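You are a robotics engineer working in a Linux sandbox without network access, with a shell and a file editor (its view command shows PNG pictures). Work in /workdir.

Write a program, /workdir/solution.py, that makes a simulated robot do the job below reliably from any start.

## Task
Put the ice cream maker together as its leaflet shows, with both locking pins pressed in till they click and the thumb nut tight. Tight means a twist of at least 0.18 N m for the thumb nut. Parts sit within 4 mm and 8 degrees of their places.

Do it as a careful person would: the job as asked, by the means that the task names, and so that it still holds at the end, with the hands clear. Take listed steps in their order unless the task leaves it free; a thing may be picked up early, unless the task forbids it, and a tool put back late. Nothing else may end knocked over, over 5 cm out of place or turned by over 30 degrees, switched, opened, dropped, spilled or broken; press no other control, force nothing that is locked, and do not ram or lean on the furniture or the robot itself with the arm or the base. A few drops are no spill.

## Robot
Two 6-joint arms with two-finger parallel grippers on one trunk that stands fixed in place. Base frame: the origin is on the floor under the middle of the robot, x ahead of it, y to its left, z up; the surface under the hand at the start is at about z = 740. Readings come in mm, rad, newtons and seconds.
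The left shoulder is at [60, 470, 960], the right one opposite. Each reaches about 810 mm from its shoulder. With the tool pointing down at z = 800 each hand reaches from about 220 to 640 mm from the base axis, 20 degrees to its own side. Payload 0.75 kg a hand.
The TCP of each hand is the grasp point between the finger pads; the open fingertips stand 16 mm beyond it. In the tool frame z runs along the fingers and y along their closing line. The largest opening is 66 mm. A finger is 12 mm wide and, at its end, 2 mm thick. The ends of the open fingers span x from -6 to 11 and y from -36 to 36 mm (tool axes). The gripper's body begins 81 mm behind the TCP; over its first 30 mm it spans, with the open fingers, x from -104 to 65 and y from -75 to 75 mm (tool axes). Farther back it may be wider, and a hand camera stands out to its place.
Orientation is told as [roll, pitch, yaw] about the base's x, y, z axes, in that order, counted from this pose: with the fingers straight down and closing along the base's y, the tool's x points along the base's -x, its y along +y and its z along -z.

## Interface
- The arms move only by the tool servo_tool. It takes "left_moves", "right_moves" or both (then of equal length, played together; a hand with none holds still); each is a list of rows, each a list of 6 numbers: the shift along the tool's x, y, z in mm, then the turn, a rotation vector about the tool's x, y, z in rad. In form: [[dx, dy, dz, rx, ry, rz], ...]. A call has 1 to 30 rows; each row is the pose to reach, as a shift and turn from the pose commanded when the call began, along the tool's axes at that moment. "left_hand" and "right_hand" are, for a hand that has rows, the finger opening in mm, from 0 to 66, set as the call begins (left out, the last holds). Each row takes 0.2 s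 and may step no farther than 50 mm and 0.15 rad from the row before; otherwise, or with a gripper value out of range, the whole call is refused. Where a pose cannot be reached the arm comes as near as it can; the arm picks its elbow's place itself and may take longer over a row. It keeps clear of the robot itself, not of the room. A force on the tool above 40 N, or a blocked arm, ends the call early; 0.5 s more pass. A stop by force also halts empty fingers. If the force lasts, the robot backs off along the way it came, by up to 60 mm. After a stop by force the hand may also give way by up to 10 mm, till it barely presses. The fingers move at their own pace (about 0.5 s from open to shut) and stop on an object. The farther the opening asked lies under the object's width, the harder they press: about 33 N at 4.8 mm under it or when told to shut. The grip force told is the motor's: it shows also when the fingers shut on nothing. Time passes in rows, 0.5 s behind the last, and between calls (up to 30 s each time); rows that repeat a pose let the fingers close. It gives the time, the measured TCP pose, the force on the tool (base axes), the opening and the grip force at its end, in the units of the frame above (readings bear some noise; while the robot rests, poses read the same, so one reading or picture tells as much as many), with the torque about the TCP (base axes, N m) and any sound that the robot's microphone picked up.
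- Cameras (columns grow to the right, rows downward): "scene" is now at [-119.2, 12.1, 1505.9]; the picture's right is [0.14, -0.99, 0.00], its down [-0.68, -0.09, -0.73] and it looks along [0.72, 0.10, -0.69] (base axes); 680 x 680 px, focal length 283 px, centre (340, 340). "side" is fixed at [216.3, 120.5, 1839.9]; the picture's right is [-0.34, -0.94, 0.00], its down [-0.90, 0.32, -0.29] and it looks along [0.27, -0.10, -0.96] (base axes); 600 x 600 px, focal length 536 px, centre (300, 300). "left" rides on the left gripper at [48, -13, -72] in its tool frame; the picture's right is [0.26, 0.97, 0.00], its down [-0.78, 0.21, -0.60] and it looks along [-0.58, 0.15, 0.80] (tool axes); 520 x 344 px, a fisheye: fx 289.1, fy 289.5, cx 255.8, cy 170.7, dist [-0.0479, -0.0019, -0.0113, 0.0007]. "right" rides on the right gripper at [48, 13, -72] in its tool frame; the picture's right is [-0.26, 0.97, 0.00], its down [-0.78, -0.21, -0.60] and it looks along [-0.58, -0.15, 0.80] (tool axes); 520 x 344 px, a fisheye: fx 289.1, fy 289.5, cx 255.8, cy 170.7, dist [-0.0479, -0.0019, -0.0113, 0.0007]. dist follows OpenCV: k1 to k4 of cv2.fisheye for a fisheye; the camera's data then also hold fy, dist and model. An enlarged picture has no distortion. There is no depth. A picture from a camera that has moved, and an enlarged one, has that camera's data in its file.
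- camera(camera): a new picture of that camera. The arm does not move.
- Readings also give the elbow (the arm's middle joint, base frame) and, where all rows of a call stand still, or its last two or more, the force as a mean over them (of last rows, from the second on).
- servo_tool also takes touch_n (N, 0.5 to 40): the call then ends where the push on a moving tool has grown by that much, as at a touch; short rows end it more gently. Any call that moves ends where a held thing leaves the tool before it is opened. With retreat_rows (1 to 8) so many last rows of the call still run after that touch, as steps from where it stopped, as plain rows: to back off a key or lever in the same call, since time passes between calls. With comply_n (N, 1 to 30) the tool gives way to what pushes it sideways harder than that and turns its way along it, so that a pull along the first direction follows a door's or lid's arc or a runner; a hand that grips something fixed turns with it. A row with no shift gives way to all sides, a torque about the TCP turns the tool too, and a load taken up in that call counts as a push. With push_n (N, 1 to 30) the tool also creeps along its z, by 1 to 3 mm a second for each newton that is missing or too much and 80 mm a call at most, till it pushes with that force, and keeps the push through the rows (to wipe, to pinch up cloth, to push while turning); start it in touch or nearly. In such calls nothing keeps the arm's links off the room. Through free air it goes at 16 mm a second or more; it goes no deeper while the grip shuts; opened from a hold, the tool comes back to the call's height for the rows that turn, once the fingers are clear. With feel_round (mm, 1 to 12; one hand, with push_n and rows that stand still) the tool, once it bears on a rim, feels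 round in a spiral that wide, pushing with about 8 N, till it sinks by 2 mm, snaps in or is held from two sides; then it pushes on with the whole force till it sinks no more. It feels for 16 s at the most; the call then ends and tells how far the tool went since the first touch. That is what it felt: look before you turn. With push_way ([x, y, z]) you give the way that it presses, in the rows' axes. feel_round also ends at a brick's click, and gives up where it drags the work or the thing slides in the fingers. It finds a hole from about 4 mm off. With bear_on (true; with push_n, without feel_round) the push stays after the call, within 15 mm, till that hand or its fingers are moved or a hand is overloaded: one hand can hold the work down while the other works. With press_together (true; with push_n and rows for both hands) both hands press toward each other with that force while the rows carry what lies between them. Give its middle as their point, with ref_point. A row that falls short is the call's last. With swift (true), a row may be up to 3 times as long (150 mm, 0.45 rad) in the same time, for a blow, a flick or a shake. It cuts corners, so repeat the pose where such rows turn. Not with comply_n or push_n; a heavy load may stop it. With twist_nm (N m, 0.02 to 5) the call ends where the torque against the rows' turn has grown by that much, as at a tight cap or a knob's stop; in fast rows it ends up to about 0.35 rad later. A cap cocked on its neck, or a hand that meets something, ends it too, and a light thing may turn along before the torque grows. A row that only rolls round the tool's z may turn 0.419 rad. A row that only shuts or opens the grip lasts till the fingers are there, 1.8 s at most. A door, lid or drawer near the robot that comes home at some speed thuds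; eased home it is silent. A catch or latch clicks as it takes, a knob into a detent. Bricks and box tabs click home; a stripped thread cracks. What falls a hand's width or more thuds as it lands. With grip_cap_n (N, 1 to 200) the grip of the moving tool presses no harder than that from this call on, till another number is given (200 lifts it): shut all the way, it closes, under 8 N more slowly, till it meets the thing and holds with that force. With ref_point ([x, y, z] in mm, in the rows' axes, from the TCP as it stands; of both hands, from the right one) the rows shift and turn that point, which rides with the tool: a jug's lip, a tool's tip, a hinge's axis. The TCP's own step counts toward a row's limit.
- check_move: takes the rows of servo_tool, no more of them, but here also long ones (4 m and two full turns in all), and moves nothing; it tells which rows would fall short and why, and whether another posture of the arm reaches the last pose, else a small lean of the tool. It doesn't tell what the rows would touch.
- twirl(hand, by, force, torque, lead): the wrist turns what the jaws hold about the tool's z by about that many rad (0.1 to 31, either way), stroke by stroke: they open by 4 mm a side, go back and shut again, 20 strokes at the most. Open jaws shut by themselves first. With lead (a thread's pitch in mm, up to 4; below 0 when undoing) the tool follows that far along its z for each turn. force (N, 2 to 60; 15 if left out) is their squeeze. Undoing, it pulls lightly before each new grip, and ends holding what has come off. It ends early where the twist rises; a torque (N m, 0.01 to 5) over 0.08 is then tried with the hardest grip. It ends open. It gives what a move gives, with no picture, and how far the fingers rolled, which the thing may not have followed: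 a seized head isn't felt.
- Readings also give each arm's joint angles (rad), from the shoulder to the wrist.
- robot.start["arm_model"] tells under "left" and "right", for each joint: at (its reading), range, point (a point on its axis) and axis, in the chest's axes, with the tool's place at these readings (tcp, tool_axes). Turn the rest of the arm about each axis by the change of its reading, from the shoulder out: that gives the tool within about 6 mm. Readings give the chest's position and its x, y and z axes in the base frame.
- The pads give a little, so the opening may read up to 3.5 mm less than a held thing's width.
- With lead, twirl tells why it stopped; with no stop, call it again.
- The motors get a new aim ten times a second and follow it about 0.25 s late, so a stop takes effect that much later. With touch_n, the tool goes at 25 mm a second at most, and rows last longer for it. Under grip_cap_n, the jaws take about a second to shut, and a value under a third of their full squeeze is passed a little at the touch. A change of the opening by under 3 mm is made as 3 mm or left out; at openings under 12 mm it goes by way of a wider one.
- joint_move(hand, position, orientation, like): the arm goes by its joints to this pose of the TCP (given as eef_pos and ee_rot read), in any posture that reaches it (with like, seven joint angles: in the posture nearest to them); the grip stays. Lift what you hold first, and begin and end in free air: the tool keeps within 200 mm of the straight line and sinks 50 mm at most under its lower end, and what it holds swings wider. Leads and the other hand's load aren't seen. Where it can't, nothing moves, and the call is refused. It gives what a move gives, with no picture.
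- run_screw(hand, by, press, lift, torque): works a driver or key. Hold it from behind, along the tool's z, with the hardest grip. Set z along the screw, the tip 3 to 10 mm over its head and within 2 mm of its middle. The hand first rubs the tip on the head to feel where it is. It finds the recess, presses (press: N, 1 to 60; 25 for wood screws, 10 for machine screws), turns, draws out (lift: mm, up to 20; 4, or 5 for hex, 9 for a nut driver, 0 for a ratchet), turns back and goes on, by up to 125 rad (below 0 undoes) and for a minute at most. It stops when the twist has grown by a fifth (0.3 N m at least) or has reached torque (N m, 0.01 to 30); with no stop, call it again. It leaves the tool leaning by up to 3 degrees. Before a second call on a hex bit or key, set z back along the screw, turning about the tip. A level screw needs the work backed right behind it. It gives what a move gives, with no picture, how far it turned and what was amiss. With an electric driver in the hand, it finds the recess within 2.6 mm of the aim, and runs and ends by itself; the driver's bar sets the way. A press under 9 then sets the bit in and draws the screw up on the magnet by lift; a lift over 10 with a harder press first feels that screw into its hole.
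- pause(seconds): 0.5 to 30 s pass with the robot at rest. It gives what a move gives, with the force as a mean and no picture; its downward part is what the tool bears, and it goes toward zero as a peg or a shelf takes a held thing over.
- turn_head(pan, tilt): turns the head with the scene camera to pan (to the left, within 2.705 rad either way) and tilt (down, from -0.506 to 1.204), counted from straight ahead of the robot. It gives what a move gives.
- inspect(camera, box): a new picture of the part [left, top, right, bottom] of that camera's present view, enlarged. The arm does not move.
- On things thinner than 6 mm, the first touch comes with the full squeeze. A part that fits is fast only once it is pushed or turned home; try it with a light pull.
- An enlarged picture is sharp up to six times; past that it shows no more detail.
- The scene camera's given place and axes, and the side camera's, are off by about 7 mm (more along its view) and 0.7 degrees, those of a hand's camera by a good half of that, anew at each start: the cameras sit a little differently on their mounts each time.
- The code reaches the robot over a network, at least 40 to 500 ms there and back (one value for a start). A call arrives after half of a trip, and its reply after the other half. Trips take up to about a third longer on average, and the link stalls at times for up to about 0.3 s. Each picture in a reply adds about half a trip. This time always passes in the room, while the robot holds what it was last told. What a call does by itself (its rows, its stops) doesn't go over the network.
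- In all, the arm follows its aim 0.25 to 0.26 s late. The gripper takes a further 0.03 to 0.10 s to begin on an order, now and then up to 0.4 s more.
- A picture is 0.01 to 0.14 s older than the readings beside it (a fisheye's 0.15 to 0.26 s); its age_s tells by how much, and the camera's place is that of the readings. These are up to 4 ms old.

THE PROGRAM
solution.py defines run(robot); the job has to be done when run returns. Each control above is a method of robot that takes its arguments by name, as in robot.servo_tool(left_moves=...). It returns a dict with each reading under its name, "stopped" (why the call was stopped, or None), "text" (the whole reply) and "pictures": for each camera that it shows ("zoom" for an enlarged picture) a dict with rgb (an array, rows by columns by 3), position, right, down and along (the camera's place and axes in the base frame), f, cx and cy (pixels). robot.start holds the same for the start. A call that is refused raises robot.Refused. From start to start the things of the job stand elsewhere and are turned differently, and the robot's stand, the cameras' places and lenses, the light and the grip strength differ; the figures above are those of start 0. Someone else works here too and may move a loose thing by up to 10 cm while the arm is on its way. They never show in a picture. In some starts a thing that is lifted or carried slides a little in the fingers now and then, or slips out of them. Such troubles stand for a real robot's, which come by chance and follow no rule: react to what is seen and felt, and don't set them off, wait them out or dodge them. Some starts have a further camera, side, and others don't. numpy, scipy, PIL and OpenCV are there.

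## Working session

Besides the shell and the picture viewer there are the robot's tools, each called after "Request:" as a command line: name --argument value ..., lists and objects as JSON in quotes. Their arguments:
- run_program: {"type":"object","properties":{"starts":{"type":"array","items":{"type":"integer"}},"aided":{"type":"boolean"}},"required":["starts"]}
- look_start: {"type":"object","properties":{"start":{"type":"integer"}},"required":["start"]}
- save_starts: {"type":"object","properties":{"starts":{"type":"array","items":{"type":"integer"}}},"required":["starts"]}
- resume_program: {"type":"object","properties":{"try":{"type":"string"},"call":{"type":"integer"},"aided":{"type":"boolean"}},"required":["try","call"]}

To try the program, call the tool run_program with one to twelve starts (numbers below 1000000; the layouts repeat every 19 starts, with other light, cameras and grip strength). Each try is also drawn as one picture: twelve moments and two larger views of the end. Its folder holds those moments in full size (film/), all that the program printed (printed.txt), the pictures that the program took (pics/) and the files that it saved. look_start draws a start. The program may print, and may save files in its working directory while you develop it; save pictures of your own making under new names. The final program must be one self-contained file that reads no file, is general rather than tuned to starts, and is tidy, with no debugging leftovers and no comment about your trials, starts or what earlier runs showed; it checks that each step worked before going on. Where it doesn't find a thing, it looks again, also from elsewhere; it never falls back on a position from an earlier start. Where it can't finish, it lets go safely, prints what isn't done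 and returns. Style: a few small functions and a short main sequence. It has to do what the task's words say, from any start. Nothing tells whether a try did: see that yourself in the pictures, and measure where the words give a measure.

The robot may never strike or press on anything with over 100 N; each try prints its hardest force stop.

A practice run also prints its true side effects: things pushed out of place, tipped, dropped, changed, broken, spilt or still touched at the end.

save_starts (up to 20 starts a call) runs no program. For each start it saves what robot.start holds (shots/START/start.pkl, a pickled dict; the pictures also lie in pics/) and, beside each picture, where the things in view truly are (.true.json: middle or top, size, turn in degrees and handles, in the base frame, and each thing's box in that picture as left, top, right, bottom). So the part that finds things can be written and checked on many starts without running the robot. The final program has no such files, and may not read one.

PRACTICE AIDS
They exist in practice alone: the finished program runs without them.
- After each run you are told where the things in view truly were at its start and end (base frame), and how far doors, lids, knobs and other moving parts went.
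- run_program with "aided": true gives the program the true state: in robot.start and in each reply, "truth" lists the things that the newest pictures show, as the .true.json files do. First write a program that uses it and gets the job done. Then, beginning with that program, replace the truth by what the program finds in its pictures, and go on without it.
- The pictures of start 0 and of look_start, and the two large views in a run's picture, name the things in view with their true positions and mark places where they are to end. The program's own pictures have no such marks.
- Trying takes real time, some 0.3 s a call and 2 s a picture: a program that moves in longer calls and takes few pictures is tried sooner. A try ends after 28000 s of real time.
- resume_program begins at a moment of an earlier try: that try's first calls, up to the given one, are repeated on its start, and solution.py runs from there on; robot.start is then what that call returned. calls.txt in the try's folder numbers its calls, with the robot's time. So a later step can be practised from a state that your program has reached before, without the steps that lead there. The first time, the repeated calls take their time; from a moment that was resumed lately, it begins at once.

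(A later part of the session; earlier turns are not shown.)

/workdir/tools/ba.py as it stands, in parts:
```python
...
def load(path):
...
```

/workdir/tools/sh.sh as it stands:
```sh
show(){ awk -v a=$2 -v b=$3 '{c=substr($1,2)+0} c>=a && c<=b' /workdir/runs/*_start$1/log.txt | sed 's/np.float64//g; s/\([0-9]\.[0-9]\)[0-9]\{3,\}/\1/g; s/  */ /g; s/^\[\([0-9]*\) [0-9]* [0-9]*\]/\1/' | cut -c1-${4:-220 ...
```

```bash
cd /workdir; cat > /tmp/calls.py <<'E'
import sys,pickle,glob
st,rec=pickle.load(open(glob.glob('/workdir/runs/*_start%s/rec.pkl'%sys.argv[1])[-1],'rb'))
for i in range(int(sys.argv[2])-1,int(sys.argv[3])):
    k,kw,r=rec[i]
    if k=='inspect': continue
    n='left' if 'left_moves' in kw or kw.get('hand')=='left' else 'right'
    print(i+1,k,n,len(kw.get(n+'_moves',[])),r[n+'_eef_pos'],[round(x,1) for x in r[n+'_joint angles']],r[n+'_ft_force'],'el',r[n+'_elbow'],[l[:230] for l in r['text'].split('\n') if 'short' in l or 'stopped' in l])
E
python3 /tmp/calls.py 177 741 759; echo; python3 /tmp/calls.py 180 783 792;echo; python3 /tmp/calls.py 188 574 586; . tools/sh.sh;  show 188 570 612 150 | grep -v "pic.*tray"
```

```text
741 servo_tool right 3 [311.7, -6.6, 938.4] [1.1, 0.7, 0.0, 0.9, 0.0, 1.6, -2.2] [-0.3, -1.0, 0.4] el [173.1, -263.1, 1153.9] []
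742 servo_tool right 9 [311.3, -6.7, 994.1] [1.1, 0.7, 0.0, 0.8, 0.0, 1.7, -2.2] [-6.4, -12.5, -6.3] el [172.8, -262.1, 1153.9] []
743 servo_tool left 4 [249.3, 10.9, 927.7] [1.6, 0.7, 0.0, 1.6, -1.5, 1.6, 2.3] [0.3, -4.7, -0.6] el [55.1, 224.1, 1141.9] []
744 servo_tool left 9 [199.5, 9.2, 933.0] [1.7, 0.7, 0.0, 1.5, -1.4, 1.7, 2.3] [-0.8, -1.7, -0.1] el [28.8, 226.0, 1141.8] []
746 servo_tool left 30 [354.2, 182.5, 1016.9] [1.2, 0.4, 0.0, 1.6, -1.1, 1.7, 1.7] [4.7, -12.0, -1.9] el [118.9, 314.1, 1216.0] ['left hand out of reach, approached as far as the arm can: row 11 (row 11: the arm would meet the other arm; short by 10.0 mm and 0.035 rad)']
747 servo_tool left 6 [366.9, 208.9, 1030.3] [1.2, 0.3, 0.0, 1.8, -1.1, 1.6, 1.6] [1.1, -1.4, -3.1] el [112.9, 347.0, 1235.1] []
748 servo_tool left 30 [384.7, 204.8, 1039.5] [1.1, 0.3, 0.0, 1.6, -1.1, 1.7, 1.6] [-8.4, 14.3, -2.9] el [128.0, 331.1, 1224.1] ['left hand out of reach, approached as far as the arm can: row 2 (row 2: the arm would meet the other arm; short by 24.0 mm and 0.122 rad)']
749 servo_tool left 12 [314.9, 296.3, 1038.2] [1.1, -0.4, 0.0, 2.3, -1.0, 1.2, 1.5] [0.8, -7.7, -1.0] el [38.1, 517.9, 1260.9] []
750 servo_tool left 30 [387.7, 176.6, 1007.2] [1.2, 0.5, 0.0, 1.8, -1.4, 1.7, 2.0] [3.8, -10.2, -0.9] el [131.0, 291.1, 1198.0] ['stopped in row 11 (left hand): the force on the tool passed its limit at 43 N (the readings are from after the stop) (hand on the other arm); the commanded pose is now the measured one']
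751 servo_tool left 30 [314.0, 550.7, 1073.8] [-0.3, -0.3, 0.0, 1.8, -0.1, 1.6, -0.2] [9.7, 2.1, 5.9] el [31.9, 461.9, 1264.1] []
752 servo_tool left 6 [305.1, 557.0, 1086.9] [-0.4, -0.3, 0.0, 1.8, 0.1, 1.6, -0.3] [0.9, -0.6, 1.6] el [16.9, 453.1, 1262.0] []
753 joint_move left 0 [300.6, 560.4, 1081.6] [-0.4, -0.3, 0.0, 1.9, 0.0, 1.6, -0.4] [1.6, 1.6, 4.8] el [19.0, 453.9, 1262.9] []
754 servo_tool right 30 [335.6, -556.4, 1096.9] [-0.3, -0.2, 0.0, 1.7, -0.0, 1.7, -0.5] [10.8, -2.3, 5.8] el [57.2, -469.0, 1266.1] []
755 servo_tool right 5 [319.8, -566.2, 1095.4] [-0.3, -0.2, 0.0, 1.7, -0.0, 1.7, -0.4] [-2.7, 0.2, -3.6] el [45.0, -465.0, 1265.1] []
756 joint_move right 0 [302.8, -560.8, 1074.4] [-0.4, -0.3, 0.0, 1.8, -0.0, 1.6, -0.4] [8.8, -3.0, 4.5] el [27.9, -457.8, 1264.0] []

783 servo_tool left 4 [321.2, -3.0, 938.2] [1.1, 0.6, 0.0, 1.1, -0.1, 1.4, 2.2] [3.8, -3.2, 9.6] el [161.0, 272.1, 1170.0] []
784 servo_tool left 4 [321.3, -2.9, 938.4] [1.1, 0.6, 0.0, 1.1, -0.1, 1.4, 2.2] [5.1, -9.0, -2.9] el [161.0, 272.1, 1170.0] []
785 servo_tool left 3 [321.0, -1.9, 938.9] [1.1, 0.6, 0.0, 1.1, -0.1, 1.4, 2.2] [-0.7, 1.5, -5.3] el [161.0, 272.1, 1170.0] []
786 servo_tool left 4 [320.9, -2.2, 939.4] [1.1, 0.6, 0.0, 1.1, -0.1, 1.4, 2.6] [0.8, -1.6, -3.5] el [161.0, 272.1, 1170.0] []
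788 servo_tool left 4 [320.3, -3.4, 942.4] [1.1, 0.6, 0.0, 1.1, -0.1, 1.4, 2.6] [-3.5, 6.8, -5.3] el [160.0, 272.0, 1170.0] []
789 servo_tool left 4 [321.5, -3.2, 944.0] [1.1, 0.6, 0.0, 1.1, -0.1, 1.4, 2.6] [-5.9, 12.3, -5.2] el [160.0, 272.0, 1170.0] []
790 servo_tool left 4 [321.1, -5.5, 946.6] [1.1, 0.6, 0.0, 1.0, -0.1, 1.4, 2.6] [-6.5, 11.1, -3.5] el [160.0, 272.0, 1170.0] []
791 servo_tool left 4 [321.0, -5.5, 946.8] [1.1, 0.6, 0.0, 1.0, -0.1, 1.4, 2.6] [-5.3, 11.2, -2.1] el [160.0, 272.0, 1170.0] []
792 servo_tool left 9 [316.1, -3.8, 987.0] [1.1, 0.6, 0.0, 0.9, -0.1, 1.5, 2.6] [5.2, -11.3, 1.9] el [158.0, 272.0, 1171.0] []

574 servo_tool left 4 [328.8, 6.8, 945.1] [1.0, 0.7, 0.0, 0.9, 0.0, 1.6, -2.6] [4.5, -9.4, 2.6] el [184.0, 262.2, 1146.2] []
575 servo_tool left 3 [329.1, 7.0, 943.1] [1.0, 0.7, 0.0, 0.9, 0.0, 1.6, -2.6] [6.5, -9.8, 4.1] el [184.0, 262.2, 1146.2] []
576 servo_tool left 11 [329.7, 5.9, 947.9] [1.0, 0.7, 0.0, 0.8, 0.0, 1.6, -0.0] [-2.2, 3.3, -1.4] el [184.0, 262.2, 1146.2] []
577 servo_tool left 11 [329.9, 6.8, 944.9] [1.0, 0.7, 0.0, 0.9, 0.0, 1.6, 2.6] [5.5, -7.0, 1.9] el [184.0, 262.2, 1146.2] []
579 servo_tool left 4 [328.8, 5.3, 945.2] [1.0, 0.7, 0.0, 0.9, 0.0, 1.6, 2.6] [-3.9, 4.5, -2.0] el [184.1, 262.0, 1147.1] []
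580 servo_tool left 4 [330.0, 6.5, 947.9] [1.0, 0.7, 0.0, 0.8, 0.0, 1.6, 2.6] [-8.5, 14.1, -4.8] el [184.1, 262.0, 1146.0] []
581 servo_tool left 4 [330.5, 6.5, 940.4] [1.0, 0.7, 0.0, 0.8, 0.0, 1.6, 2.6] [6.8, -13.5, 3.0] el [186.0, 259.8, 1143.0] []
582 servo_tool left 4 [330.3, 6.2, 940.0] [1.0, 0.7, 0.0, 0.9, 0.0, 1.6, 2.6] [2.0, -2.5, -0.8] el [186.0, 259.8, 1143.0] []
583 servo_tool left 4 [329.7, 6.1, 938.9] [1.0, 0.7, 0.0, 0.9, 0.0, 1.6, 2.6] [1.2, -2.8, -0.4] el [186.1, 260.0, 1144.0] []
584 servo_tool left 4 [329.9, 5.9, 938.7] [1.0, 0.7, 0.0, 0.9, 0.0, 1.6, 2.6] [-3.2, 4.6, 0.4] el [184.9, 260.0, 1144.0] []
585 servo_tool left 9 [331.6, 7.0, 982.1] [1.0, 0.8, 0.0, 0.7, 0.0, 1.8, 2.6] [-7.5, 11.5, -6.3] el [189.1, 255.9, 1136.1] []
586 servo_tool left 30 [291.1, 555.9, 1079.8] [-0.4, -0.3, 0.0, 1.9, 0.0, 1.7, -0.4] [8.8, 2.8, 3.6] el [16.0, 453.1, 1262.2] []
570 move left 1 [328. -5. 945.] err [0.6 0.5 1.6] w 35.30
571 grip left 0 25.40 32.90 [2.2, -3.6, -0.9]
573 roll 2.60 0.06 2.60 25.20 [326.7 -5.3 945.9]
575 grip left 35 35.30 0.10 [6.5, -9.8, 4.1]
577 roll -2.60 -0.03 -2.60 35.30 [327.8 -5.4 945.2]
578 pic 142 left f468 tub 0.76 [-0.1 -0.1 -0. -0.1 0. -0.1]
578 pic 142 left f468 thumb nut 0.93 [ 0.1 0.3 0. -0. 0.1 -5.2]
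579 move left 1 [327. -7. 946.] err [-1.1 -1.2 2.7] w 35.30
580 move left 1 [328. -6. 948.] err [0.1 0. 5.4] w 35.30
581 move left 1 [328. -6. 941.] err [ 0.6 0. -2.1] w 35.30
582 move left 1 [328. -6. 940.] err [ 0.4 -0.3 -2.5] w 35.30
583 move left 1 [328. -6. 939.] err [-0.2 -0.4 -3.6] w 35.30
583 Trouble: the left hand does not get to its place
583 CHECKPOINT trouble_583 call 583
584 move left 1 [328. -6. 939.] err [ 0.2 -0.2 -0.2] w 45.20
585 move left 5 [329. -5. 982.] err [ 1.4 0.7 -6.6] w 45.20
587 move left 27 [ 300. 558. 1081.] err [-0.2 -1.8 1.4] w 45.20
589 move right 1 [259. -29. 931.] err [-0.2 -0.2 -1.1] w 34.40
590 move right 5 [210. -46. 929.] err [-0.6 -2.4 -4.2] w 34.40
592 move right 36 [ 297. -561. 1084.] err [-2.9 -0.8 4.1] w 34.40
594 pic 143 scene f1063 tub 0.89 [ 0. -0.6 0. 0. 0. 0.1]
596 CHECKPOINT 14_596 call 596
597 plan left crank [327. -7. 907.] cost 1.40 w 22.40 38.40 pitch 80 q [-1.6 0.9 1.2 1.5 1.7 -2.1] [-1.6 0.9 1.2 1.5 1.7 -2.1] 0.1s
597 plan right crank [327. -7. 907.] cost 0.99 w 22.40 38.40 pitch 80 q [ 1.6 0.6 1.8 -1.7 1.5 2.5] [ 1.6 0.6 1.8 -1.7 1.5 2.5] 0.1s
599 move right 35 [211. -32. 933.] err [ 1. 1.7 -3.2] w 38.30
600 pic 147 right f764 tub 0.75 [10.2 13. -0.1 -0. 0. -7.7]
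600 pic 147 right f764 crank 0.55 [-0.2 -0.8 1.5 -1.1 1.7 -0.6]
600 SIGHT crank tilt 10 TRUE ([294.0, -13.0, 933.0], -163.0, 7) est-true [ -5.4 -14.3 0.1]
601 move right 4 [228. -33. 933.] err [-0.3 -1.5 -1.6] w 38.30
602 pic 148 right f764 tub 0.72 [-8.4 12.3 0.6 -0. -0. -5.7]
602 pic 148 right f764 crank 0.44 [ 0. 0. 0. 0. 0. -0.]
602 Trouble: the crank is not where it was
602 CHECKPOINT trouble_602 call 602
604 move right 1 [229. -32. 932.] err [ 0. 1.1 -1. ] w 48.20
605 move right 5 [178. -33. 928.] err [-0.8 -0.8 -4.4] w 48.20
607 move right 36 [ 301. -561. 1082.] err [ 0.6 -1.3 1.5] w 48.20
609 pic 149 scene f1063 tub 0.74 [ 2.6 -26.4 0. -0. 0. 13.4]
611 CHECKPOINT 14_611 call 611
612 plan left crank [328. -6. 909.] cost 2.14 w 22.40 38.40 pitch 80 q [-1.6 0.9 1.3 1.5 1.7 -2.1] [-1.6 0.9 1.3 1.5 1.7 -2.1] 0.2s
612 plan right crank [328. -6. 909.] cost 1.15 w 22.40 38.40 pitch 80 q [ 1.5 0.6 2. -1.8 1.4 2.6] [ 1.5 0.6 2. -1.8 1.4 2.6] 0.1s
```

```bash
cd /workdir; wc -l src/*.py; cat src/a_geometry.py src/b_shapes.py
```

```text
   94 src/a_geometry.py
  206 src/b_shapes.py
  170 src/c_pictures.py
   86 src/d_belief.py
  230 src/e_arm.py
  310 src/f_bench.py
  248 src/g_steps.py
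  460 src/h_job.py
 1804 total
"""Puts the ice cream maker together.

Parts are found by fitting their shapes to the edges in enlarged pictures. One Kalman filter holds
the poses of all parts and the errors of the arms and cameras. Lengths are in mm, angles in rad,
poses are 4 x 4 matrices, and a small change of pose is a shift followed by a rotation vector.
"""
import contextlib
import itertools

import cv2
import numpy as np
from numpy.linalg import inv, norm
from scipy.spatial.transform import Rotation

X, Y, Z = range(3)
DEG = np.pi / 180
EYE = np.eye(4)
TABLE = 740
rng = np.random.default_rng(1)


class Trouble(Exception):
    """A step did not work."""


# ---------------------------------------------------------------- geometry

def exp(change):
    change = np.asarray(change, float)
    pose = np.tile(EYE, change.shape[:-1] + (1, 1))
    turns = Rotation.from_rotvec(change[..., 3:].reshape(-1, 3))
    pose[..., :3, :3] = turns.as_matrix().reshape(change.shape[:-1] + (3, 3))
    pose[..., :3, 3] = change[..., :3]
    return pose


def log(pose):
    return np.r_[pose[:3, 3], Rotation.from_matrix(pose[:3, :3]).as_rotvec()]


def shift(x=0, y=0, z=0):
    pose = EYE.copy()
    pose[:3, 3] = x, y, z
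    return pose


def turn(axis, angle):
    pose = np.tile(EYE, np.shape(angle) + (1, 1))
    i, j = (axis + 1) % 3, (axis + 2) % 3
    pose[..., i, i] = pose[..., j, j] = np.cos(angle)
    pose[..., j, i], pose[..., i, j] = np.sin(angle), -np.sin(angle)
    return pose


def along(pose, vectors):
    return vectors @ np.swapaxes(pose[..., :3, :3], -1, -2)


def at(pose, points):
    points = np.asarray(points, float)
    return along(pose, points) + (pose[..., None, :3, 3] if points.ndim > 1 else pose[..., :3, 3])


def unit(vectors):
    return vectors / (norm(vectors, axis=-1, keepdims=True) + 1e-12)


def adjoint(pose):
    """Takes a small change from a pose's own axes to those it is given in."""
    R = pose[:3, :3]
    return np.block([[R, np.cross(pose[:3, 3], R.T).T], [0 * R, R]])


def spread(mm, degrees):
    return np.r_[np.broadcast_to(mm, 3), np.broadcast_to(degrees, 3) * DEG]


def circle(count):
    return np.arange(count) * 2 * np.pi / count


def around(point, radius):
    return np.asarray(point) + radius * np.r_[np.eye(3), -np.eye(3)]


def heading_of(pose):
    return np.arctan2(pose[Y, X], pose[X, X])


def apart(pose, other):
    """The distance between poses, seen from above."""
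    return norm((pose - other)[..., :2, 3], axis=-1)


# ---------------------------------------------------------------- shapes

EDGE_STEP = 0.7
CUBE = np.array(list(itertools.product((0, 1), repeat=3)))


def edge(points, tangents, face_a, face_b, radius=0):
    """Rows of point, tangent, the normals of the two faces that meet there, and rounding radius."""
    columns = np.broadcast_arrays(points, tangents, face_a, face_b)
    return np.c_[np.hstack(columns), np.full(len(points), radius)]


def straight_edge(start, end, *faces):
    count = int(norm(end - start) / EDGE_STEP) + 1
    return edge(np.linspace(start, end, count + 2)[1:-1], unit(end - start), *faces)


def ring(radius, z, count, centre=(0, 0)):
    angles = circle(count)
    return np.c_[radius * np.cos(angles), radius * np.sin(angles), np.full(count, z)] + [*centre, 0]


class Solid:
    """The space behind some planes, and within an upright cylinder if given, less a hole."""

    def __init__(self, planes, skin, edges, disc=None, rounding=0):
        self.planes, self.skin, self.edges = np.array(planes, float), skin, edges
        self.disc, self.rounding, self.hole = disc, rounding, None

    def distance(self, points):
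        gap = (points @ self.planes[:, :3].T - self.planes[:, 3]).max(-1)
        if self.disc:
            gap = np.maximum(gap, norm(points[..., :2] - self.disc[:2], axis=-1) - self.disc[2])
        return np.maximum(gap, -self.hole.distance(points)) if self.hole else gap

    def span(self, eye, rays, grow):
        rate = rays @ self.planes[:, :3].T + 1e-12
        cut = (self.planes[:, 3] + grow - self.planes[:, :3] @ eye) / rate
        enter, leave = np.where(rate < 0, cut, 0).max(1), np.where(rate > 0, cut, 1).min(1)
        if self.disc:
            off, length = eye[:2] - self.disc[:2], (rays[:, :2] ** 2).sum(1) + 1e-12
            middle = -rays[:, :2] @ off / length
            half = np.sqrt(np.maximum(middle ** 2 - (off @ off - (self.disc[2] + grow) ** 2) / length, 0))
            enter, leave = np.maximum(enter, middle - half), np.minimum(leave, middle + half)
        return np.maximum(enter, 0), np.minimum(leave, 1)

    def hides(self, eye, points):
        enter, leave = self.span(eye, points - eye, -0.2 - 0.42 * self.rounding)
        if not self.hole:
            return enter < leave
        hole_enter, hole_leave = self.hole.span(eye, points - eye, 0.2)
        return (enter < leave) & ((hole_enter > enter) | (hole_leave < leave))


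def hexahedron(corners, lines="btv", rounding=0, grain=10):
    """A solid from 8 corners in CUBE's order; lines picks its bottom, top and vertical edges."""
    corners, planes, edges = np.array(corners, float), {}, []
    for axis, side in itertools.product(range(3), (0, 1)):
        face = corners[CUBE[:, axis] == side]
        normal = unit(np.cross(face[3] - face[0], face[2] - face[1]))
        normal *= np.sign(normal @ (face.mean(0) - corners.mean(0)))
        planes[axis, side] = np.r_[normal, (face @ normal).max() + rounding]
    for (i, a), (j, b) in itertools.combinations(planes, 2):
        if i != j and ("bt"[b] if j == Z else "v") in lines:
            ends = corners[(CUBE[:, i] == a) & (CUBE[:, j] == b)]
            edges.append(straight_edge(*ends, planes[i, a][:3], planes[j, b][:3], rounding))
    steps = [np.linspace(0, 1, 2 + int(norm(corners[k] - corners[0]) / grain)) for k in (4, 2, 1)]
    lattice = np.array([p for p in itertools.product(*steps) if min(p) == 0 or max(p) == 1])
    skin = np.where(CUBE, lattice[:, None], 1 - lattice[:, None]).prod(2) @ corners
    skin += rounding * np.sign(skin - corners.mean(0)) * ((lattice == 0) | (lattice == 1))
    return Solid(list(planes.values()), skin, edges, rounding=rounding)


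def block(low, high, pose=EYE, lines="btv", rounding=0, grain=10):
    corners = np.where(CUBE, np.subtract(high, rounding), np.add(low, rounding))
    return hexahedron(at(pose, corners), lines, rounding, grain)


def tube(radius, bottom, top, centre=(0, 0), lines="btv"):
    """An upright cylinder; "s" in lines is a smooth top edge, which shows only as an outline."""
    edges, up = [], np.eye(3)[Z]
    out = ring(1, 0, int(2 * np.pi * radius / EDGE_STEP))
    for key, z, face, rounding in (("b", bottom, -up, 0), ("t", top, up, 0), ("s", top, up, 0.01)):
        if key in lines:
            edges.append(edge(radius * out + [*centre, z], np.cross(up, out), out, face, rounding))
    for side in ring(1, 0, 4) if "v" in lines else ():
        edges.append(straight_edge(np.r_[centre, bottom], np.r_[centre, top], side, np.cross(up, side), radius))
    levels = np.linspace(bottom, top, 2 + int((top - bottom) / 15))
    skin = np.vstack([ring(radius, z, 8 + int(radius / 2), centre) for z in levels])
    return Solid([[0, 0, -1, -bottom], [0, 0, 1, top]], skin, edges, (*centre, radius))


def hollow(solid, hole):
    """Cuts an upright hole through a solid."""
    solid.hole, solid.edges = hole, solid.edges + hole.edges
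    hole.planes[abs(hole.planes[:, Z]) > 0.9, 3] += 1000
    return solid


def pipe(radius, bore, bottom, top, centre=(0, 0), lines="btv"):
    return hollow(tube(radius, bottom, top, centre, lines), tube(bore, bottom, top, centre, "t"))


def well(x, y, wall, bottom, top, pose=EYE, lines="t"):
    return hollow(block([-x - wall, -y - wall, bottom], [x + wall, y + wall, top], pose, lines),
                  block([-x, -y, bottom], [x, y, top], pose, "t"))


def fluted(solid, *rims):
    """Gives a solid rims with 16 lobes; each is a radius, a height and the slopes of the faces that meet there."""
    for radius, z, *slopes in rims:
        corners = ring(radius, 0, 32) * np.resize([1, 0.94], (32, 1)) + [0, 0, z]
        for start, end in zip(corners, np.roll(corners, -1, 0)):
            out = unit(np.cross(end - start, [0, 0, 1]))
            faces = (out * np.cos(slope * DEG) + [0, 0, np.sin(slope * DEG)] for slope in slopes)
            solid.edges.append(straight_edge(start, end, *faces))
    return solid


class Shape:
    """Some solids, and for each of their colours some spots within them that show it."""

    def __init__(self, solids, **spots):
        self.solids, self.spots = solids, spots
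        self.skin = np.vstack([solid.skin for solid in solids])
        self.edges = np.vstack([np.zeros((0, 13))] + [rows for solid in solids for rows in solid.edges])
        self.rank = np.arange(len(self.edges)) * 0.618034 % 1
        self.low, self.high = self.skin.min(0), self.skin.max(0)
        self.middle, self.radius = (self.low + self.high) / 2, norm(self.high - self.low) / 2

    def distance(self, points):
        return np.min([solid.distance(points) for solid in self.solids], 0)

    def hides(self, eye, points):
        hidden = np.zeros(len(points), bool)
        near = norm(np.cross(unit(points - eye), self.middle - eye), axis=1) < self.radius
        if near.any():
            hidden[near] = np.any([solid.hides(eye, points[near]) for solid in self.solids], 0)
        return hidden


FLOOR, SEAT, HOLE_X, TRAY_FLOOR = 14, 148.3, 100, 6
ENDS = turn(Z, circle(2))
POCKETS = turn(Z, circle(4) + np.pi / 4) @ shift(56) @ turn(Z, np.pi / 2)

TUB = Shape(
    [pipe(88.6, 81.8, 0, 125.5, lines="t"), pipe(40.4, 38.8, FLOOR, 43.5, lines="t"),
     hollow(tube(89.2, 96, 106.5, lines="bt"), tube(85, 0, 1, lines=""))]
    + [well(24.2, 11.3, 3.1, FLOOR, 85.2, pocket) for pocket in POCKETS]
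    + [hollow(block([86.9, -23.1, 102], [112.5, 23.1, SEAT], end), tube(4.6, 0, SEAT, at(end, [HOLE_X, 0, 0])[:2], "t"))
       for end in ENDS]
    + [hexahedron(at(end, [[(86.9, 112.5)[i], side * (inner[k], 23.1)[j], levels[k]] for i, j, k in CUBE]), lines)
       for end in ENDS for side in (-1, 1)
       for inner, levels, lines in (((18.2, 18.2), (SEAT, 153), "v"), ((18.2, 21), (153, 156), "tv"))],
    red=[[x, y, 140] for x in (-100, 100) for y in (-13, 13)])
PACK = Shape([block([-23, -10, 0], [23, 10, 125], rounding=4.8)],
             blue=[[x, 0, z] for x in (-17, 17) for z in (10, 45, 80, 115)])
CAN = Shape([pipe(36, 33.65, 0, 114.6)], grey=ring(22, 114, 6))
DASHER = Shape(
    [tube(5.95, 0, 149.4, lines="tv"), block([-3.9, -3.9, 149.4], [3.9, 3.9, 159.4], lines="tv"),
     tube(2.6, 159.4, 171, lines="tv"), block([-1.9, -24, 41], [1.9, 24, 55])]
    + [block([x, -1.9, 14], [x + 9, 1.9, 84.5], lines="v") for x in (-32, 23)]
    + [block([-32, -1.9, z], [32, 1.9, z + height], turn(Z, yaw))
       for z, height in ((0, 14), (84.5, 12)) for yaw in (0, np.pi / 2)],
    steel=[*ring(25, 91, 4), [-27, 0, 60], [27, 0, 60], [0, 0, 120], [0, 0, 160]])
LID = Shape([pipe(38.2, 7, 5.5, 8.6, lines="bt"), pipe(15, 7, 8.6, 22), pipe(33, 7, 0, 5.5, lines="")],
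            grey=ring(28, 8, 6))
BAR = Shape(
    [hollow(block([a, -17.4, 0], [b, 17.4, 11.7], lines=""), tube(radius, 0, 11.7, (x, 0), "t"))
     for a, b, x, radius in ((-111.8, -30, -HOLE_X, 4.8), (-30, 30, 0, 6.3), (30, 111.8, HOLE_X, 4.8))]
    + [hollow(block([-111.8, -17.4, 0], [111.8, 17.4, 11.7]), block([-110, -16, 0], [110, 16, 1], lines="")),
       pipe(16.9, 6.3, 11.7, 18)],
    red=[[x, y, 8] for x in (-85, -45, 45, 85) for y in (-10, 10)])
PIN = Shape([tube(3, 0, 1, lines="b"), tube(4, 1, 26.1, lines="bv"), tube(10.4, 26.1, 39, lines="bsv"),
             tube(7.7, 39, 42, lines="t")], black=ring(5, 34, 4), steel=[[0, 0, 8], [0, 0, 18]])
CRANK = Shape(
    [hollow(block([-10.4, -9.7, 0], [68.3, 9.7, 11.6]), block([-4.3, -4.3, 0], [4.3, 4.3, 11.6], lines="t")),
     tube(11.2, 16, 52, (57.4, 0), "v"), tube(8, 52, 58, (57.4, 0), "t")],
    red=[[x, 0, 8] for x in (10, 22, 34)])
NUT = Shape([fluted(pipe(13, 3.33, 4.9, 17, lines=""), (14, 4.9, -90, 0), (14, 16, 0, 45), (13, 17, 45, 90)),
             pipe(8, 3.33, 0, 4.9, lines="")], brass=ring(8, 15, 5))
TRAY = [well(126, 126, 4, 0, 11), block([-126, -126, 0], [126, 126, TRAY_FLOOR], lines="", grain=130)]
RACKS = np.array([shift(84.5, y, TRAY_FLOOR) for y in (-90, -30, 30, 90)])
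PACK_TRAY = Shape(
    TRAY + [well(24.2, 11.2, 3, 0, 24.8, rack, "tv") for rack in RACKS]
    + [pipe(9.8, 4.5, 6, 29.7, (-5.5, y), "tv") for y in (0, 70)]
    + [block([-115.5, y - 3.8, 6], [-55.5, y + 3.8, 15.6], lines="t") for y in (-70, 70)])
CAN_TRAY = Shape(TRAY + [pipe(38.5, 33.2, 6, 25, (65.3, -59.7), "tv")])


def taper(levels, side, lines, grain):
    """A stretch of finger between two cross-sections, each z, x from, x to, y from, y to."""
    corners = [[levels[k][1 + i], side * levels[k][3 + j], levels[k][0]] for i, j, k in CUBE]
    return hexahedron(corners, lines, grain=grain)


TIP, KNUCKLE, ROOT = (16, -0.7, 9.1, 0, 2), (-30, -17.9, 18.4, 4.85, 22), (-56, -28, 31, 7.6, 29)
FINGERS = [Shape([taper((KNUCKLE, TIP), side, "tv", 6), taper((ROOT, KNUCKLE), side, "", 14),
                  taper(((-75, -21, 21, 0, 29), ROOT), side, "", 20)]) for side in (-1, 1)]
PALM = Shape([block([-35, -75, -100], [20, 75, -75], lines="", grain=14),
              block([-104, -25, -135], [-35, 25, -88], lines="", grain=16),
              block([20, -35, -100], [65, 35, -78], lines="", grain=16),
              block([38, -24, -82], [60, 24, -64], lines="", grain=24), tube(42, -235, -100, lines="")])
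FOREARM = Shape([block([-35, -35, -300], [35, 35, 0], lines="", grain=36)])
```

```bash
cd /workdir; cat src/c_pictures.py src/d_belief.py
```

```text
# ---------------------------------------------------------------- pictures

DIRECTIONS = 12


def ramp(value, start, end):
    return np.clip((value - start) / (end - start), 0, 1)


def peaks(image, width):
    """By how much things up to this many pixels wide stand out."""
    return cv2.morphologyEx(image, cv2.MORPH_TOPHAT, np.ones((width, width)))


def colour_maps(rgb):
    r, g, b = np.moveaxis(cv2.GaussianBlur(rgb.astype(np.float32) + 5, (0, 0), 1), 2, 0)
    return {"blue": ramp(b / r, 1.2, 1.6),
            "red": ramp(g / r, 0.66, 0.54) * ramp(b / g, 0.6, 0.8),
            "grey": ramp(b / r, 0.68, 0.82) * ramp(b / r, 1.6, 1.35),
            "black": ramp(r, 110, 80) * ramp(b / r, 0.6, 0.8) * ramp(g / r, 1.45, 1.25),
            "steel": ramp(peaks(np.minimum(b / r, 0.85), 25), 0.08, 0.22),
            "brass": ramp(peaks(-np.minimum(b / g, 0.7), 51), 0.08, 0.18) * ramp(b / g, 0.6, 0.5)}


def edge_distances(image):
    """For each direction, how far each pixel is from an edge that faces that way."""
    dx, dy = (cv2.Sobel(image, cv2.CV_32F, *order) / 8 for order in ((1, 0), (0, 1)))
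    facing = np.arctan2(2 * (dx * dy).sum(2), (dx * dx - dy * dy).sum(2)) / 2
    strength = 1000 * np.sqrt((dx * dx + dy * dy).sum(2))
    edges = cv2.Canny(*[(strength * f(facing)).astype(np.int16) for f in (np.cos, np.sin)], 130, 260, L2gradient=True)
    others = [(edges == 0) | (np.cos(2 * facing - angle) < np.cos(32 * DEG)) for angle in circle(DIRECTIONS)]
    return np.array([cv2.distanceTransform(other.astype(np.uint8), cv2.DIST_L2, 3) for other in others])


def given_pose(picture):
    pose = shift(*picture["position"])
    axes = np.transpose([picture["right"], picture["down"], picture["along"]])
    pose[:3, :3] = Rotation.from_matrix(axes).as_matrix()
    return pose


def outline(edges, poses):
    """Edge points and tangents as a camera sees them at these poses, and which face the camera."""
    point, tangent, face_a, face_b, radius = np.split(edges, [3, 6, 9, 12], 1)
    eye = inv(poses)[..., :3, 3]
    front_a, front_b = (eye @ face.T > (point * face).sum(1) for face in (face_a, face_b))
    rounded = radius[:, 0] > 0
    out = np.cross(tangent[rounded], eye[..., None, :] - point[rounded])
    near = np.minimum(radius[rounded] / norm(out, axis=-1, keepdims=True), 1)
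    out, toward = unit(out), unit(np.cross(out, tangent[rounded]))
    out *= np.sign((out * (face_a + face_b)[rounded]).sum(-1, keepdims=True))
    points = at(poses, point)
    points[..., rounded, :] += along(poses, (out * np.sqrt(1 - near ** 2) + toward * near) * radius[rounded])
    return points, along(poses, tangent), np.where(rounded, front_a != front_b, front_a | front_b)


def climb(score, poses, steps, rounds=6):
    """The best pose that a random search finds, from these poses on; steps draws changes."""
    for k in range(rounds):
        best = poses[np.argsort(-score(poses, 0.7 ** k))[:max(4, len(poses) // 30)]]
        changes = exp(steps(20 * len(best)) * 0.75 ** k)
        poses = np.concatenate([best, np.repeat(best, 20, 0) @ changes])
    scores = score(poses, 0.7 ** rounds)
    return poses[scores.argmax()], scores.max()


class View:
    """An enlarged picture. Points and poses in its methods are in the camera's own axes."""

    def __init__(self, picture, camera):
        self.camera, self.rgb = camera, picture["rgb"]
        self.focus, self.centre = picture["f"], np.array([picture["cx"], picture["cy"]]) - 0.5
        self.size = np.array(self.rgb.shape[1::-1])
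        self.image = cv2.GaussianBlur(np.sqrt(self.rgb.astype(np.float32) + 4), (0, 0), 1)
        self.distances, self.blockers = edge_distances(self.image), []

    @property
    def pose(self):
        return self.camera.pose

    def pixels(self, points):
        """Where points show, and whether that is within the picture."""
        pixels = points[..., :2] / np.maximum(points[..., 2:], 1) * self.focus + self.centre
        clipped = np.clip(pixels, 3, self.size - 4)
        return clipped, (clipped == pixels).all(-1) & (points[..., Z] > 15)

    def directions(self, points, tangents):
        depth = np.maximum(points[..., 2:], 1)
        return (tangents[..., :2] - points[..., :2] / depth * tangents[..., 2:]) * self.focus / depth

    def hidden(self, points, blockers):
        hidden = np.zeros(len(points), bool)
        for shape, pose in blockers:
            hidden |= shape.hides(inv(pose)[:3, 3], at(inv(pose), points))
        return hidden

    def visible_edges(self, shape, pose, blockers, most):
        """Edge rows that show, about 5 pixels apart or else thinned to the given number."""
        points, tangents, shown = outline(shape.edges, pose)
        crowding = shape.rank / (norm(self.directions(points, tangents), axis=1) * EDGE_STEP / 5 + 1e-9)
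        rows = np.flatnonzero(shown & (crowding < 1) & self.pixels(points)[1])
        rows = rows[np.argsort(crowding[rows])][:4 * most]
        points = points[rows]
        hidden = self.hidden(points, [(shape, pose)]) | self.hidden(points - 3 * unit(points), blockers)
        return shape.edges[rows[~hidden][:most]]

    def agreement(self, edges, poses, blur):
        """How well each edge point lies on an edge of the picture, whether it shows, and where."""
        points, tangents, shown = outline(edges, poses)
        pixels, inside = self.pixels(points)
        way = self.directions(points, tangents)
        facing = np.rint(np.arctan2(way[..., 0], -way[..., 1]) * DIRECTIONS / np.pi).astype(int) % DIRECTIONS
        column, row = np.moveaxis(np.rint(pixels).astype(int), -1, 0)
        return 1 / (1 + (self.distances[facing, row, column] / blur) ** 2), shown & inside, points

    def nearest_edges(self, pixels, normals, reach):
        """The offset along each normal to the likeliest edge, and a weight for it."""
        offsets = np.arange(-2 * np.ceil(reach) - 2, 2 * np.ceil(reach) + 3)
        profile = 0
        for side in (-2, 0, 2):
            grid = (pixels + side * normals[:, ::-1] * [-1, 1])[:, None] + offsets[:, None] * normals[:, None]
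            profile += cv2.remap(self.image, grid.astype(np.float32), None, cv2.INTER_LINEAR, None, cv2.BORDER_REPLICATE)
        slope, offsets = norm(profile[:, 2:] - profile[:, :-2], axis=2) / 6, offsets[2:-2]
        before, here, after = slope[:, :-2], slope[:, 1:-1], slope[:, 2:]
        weights = ((here >= before) & (here > after)) * here ** 2 / (here ** 2 + 0.2 ** 2)
        best = np.arange(len(pixels)), np.argmax(weights * np.exp(-0.5 * (offsets / reach) ** 2), 1)
        bend = np.minimum((before - 2 * here + after)[best], -1e-6)
        return offsets[best[1]] + np.clip(0.5 * (before - after)[best] / bend, -0.5, 0.5), weights[best]

    def search(self, edges, pose, cover):
        """The pose, likely under this covariance, at which the edges agree best with the picture."""
        def draw(count):
            return rng.multivariate_normal(np.zeros(6), cover, count, method="eigh", check_valid="ignore")

        def score(poses, scale):
            agree, shown, _ = self.agreement(edges, poses, max(1.5, blur * scale))
            changes = inv(pose) @ poses
            changes = np.c_[changes[:, :3, 3], Rotation.from_matrix(changes[:, :3, :3]).as_rotvec()]
            return (agree * shown).mean(1) - 0.006 * (changes @ sureness * changes).sum(1)

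        sureness = inv(cover)
        scatter = self.pixels(at(pose @ exp(draw(30)), edges[:, :3]))[0].std(0).mean()
        blur, count = np.clip(scatter / 3, 1.5, 8), int(np.clip(300 * scatter, 300, 4000))
        return climb(score, pose @ exp(1.3 * draw(count)), lambda n: 0.4 * draw(n))[0]

    def fit(self, shape, expected, cover, blockers):
        """A shape's pose near the expected one: pose, information matrix and vector, and quality.

        The quality is the share of its edge points that lie on edges; None if too few would show.
        """
        edges = self.visible_edges(shape, expected, blockers, 120)
        if len(edges) < 20:
            return expected, None, None, None
        pose = self.search(edges, expected, cover)
        for reach in (3, 2, 1.5, 1.5, 1.2):
            edges = self.visible_edges(shape, pose, blockers, 400) if reach >= 2 else edges
            if len(edges) < 15:
                return expected, None, None, 0
            points, tangents, _ = outline(edges, pose)
            normals = unit(self.directions(points, tangents))[:, ::-1] * [-1, 1]
            offsets, found = self.nearest_edges(self.pixels(points)[0], normals, reach)
            pull = np.c_[normals, -(normals * points[:, :2]).sum(1) / points[:, Z]] * self.focus / points[:, 2:]
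            slopes = np.c_[pull, np.cross(points, pull)] @ adjoint(pose)
            weights = found / (1 + (offsets / reach) ** 2) ** 2 / (0.6 + len(edges) / 150)
            matrix, vector, last = slopes.T * weights @ slopes, slopes.T @ (weights * offsets), pose
            pose = pose @ exp(np.linalg.solve(matrix + inv(cover), vector + inv(cover) @ log(inv(pose) @ expected)))
        tolerance = max(1.2, 0.3 * self.focus / norm(pose[:3, 3]))
        return last, matrix, vector, np.mean((found > 0.25) & (abs(offsets) < tolerance))


# ---------------------------------------------------------------- what is known

class Belief:
    """The joint covariance of all estimates."""

    def __init__(self):
        self.cover, self.estimates = np.zeros((0, 0)), []

    def enrol(self, estimate, deviations):
        old = len(self.cover)
        self.cover = np.pad(self.cover, (0, len(deviations)))
        self.cover[old:, old:] = np.diag(np.square(deviations))
        self.estimates.append(estimate)
        return slice(old, len(self.cover))

    def relation(self, body, camera):
        """A body's pose in another's axes, and how it changes with the estimates."""
        return inv(camera.pose) @ body.pose, adjoint(inv(body.pose)) @ (body.slopes() - camera.slopes())

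    def update(self, body, camera, seen, matrix, vector):
        """Takes in a measured pose of a body, given with its information matrix and vector."""
        centred = adjoint(shift(*body.shape.middle))
        model_error = centred @ np.diag(spread(0.1, 0.1) ** 2) @ centred.T
        matrix, vector = (np.linalg.solve(np.eye(6) + matrix @ model_error, x) for x in (matrix, vector))
        done = np.zeros(len(self.cover))
        for _ in range(3):
            expected, slopes = self.relation(body, camera)
            gain = self.cover @ slopes.T @ inv(np.eye(6) + matrix @ slopes @ self.cover @ slopes.T)
            step = gain @ (vector + matrix @ (slopes @ done - log(inv(seen) @ expected))) - done
            for estimate in self.estimates:
                estimate.correct(step[estimate.slot])
            done += step
        self.cover -= gain @ matrix @ slopes @ self.cover
        self.cover = (self.cover + self.cover.T) / 2


class Body:
    """A part, hand or camera, with an uncertain pose on its parent (None is the room)."""

    def __init__(self, belief, name, shape=None, parent=None, local=EYE, deviations=np.zeros(6)):
        self.belief, self.name, self.shape, self.parent, self.local = belief, name, shape, parent, local
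        self.slot = belief.enrol(self, deviations)

    @property
    def pose(self):
        return self.parent.pose @ self.local if self.parent else self.local

    def rides_on(self, other):
        return self is other or (isinstance(self.parent, Body) and self.parent.rides_on(other))

    def slopes(self):
        """How the pose changes with the estimates, in the room's axes."""
        slopes = self.parent.slopes() if self.parent else np.zeros((6, len(self.belief.cover)))
        slopes[:, self.slot] += adjoint(self.pose)
        return slopes

    def correct(self, change):
        self.local = self.local @ exp(change)

    def doubt(self, deviations, about=None):
        """The covariance of an unseen move that is given along the axes of the pose `about`."""
        mapping = np.eye(6) if about is None else adjoint(inv(self.pose) @ about)
        return mapping * np.square(deviations) @ mapping.T

    def loosen(self, deviations, about=None):
        self.belief.cover[self.slot, self.slot] += self.doubt(deviations, about)

    def fade(self, share):
        self.belief.cover[self.slot] *= share
        self.belief.cover[:, self.slot] *= share

    def put(self, pose, parent, deviations, about=None):
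        """Starts afresh at this pose."""
        self.parent, self.local = parent, inv(parent.pose) @ pose if parent else pose
        self.fade(0)
        self.loosen(deviations, about)

    def attach(self, parent):
        """From now on it moves with this parent."""
        pose, slopes = self.pose, self.slopes() - (parent.slopes() if parent else 0)
        mapping = np.eye(len(self.belief.cover))
        mapping[self.slot] = adjoint(inv(pose)) @ slopes
        self.belief.cover = mapping @ self.belief.cover @ mapping.T
        self.parent, self.local = parent, inv(parent.pose) @ pose if parent else pose
```

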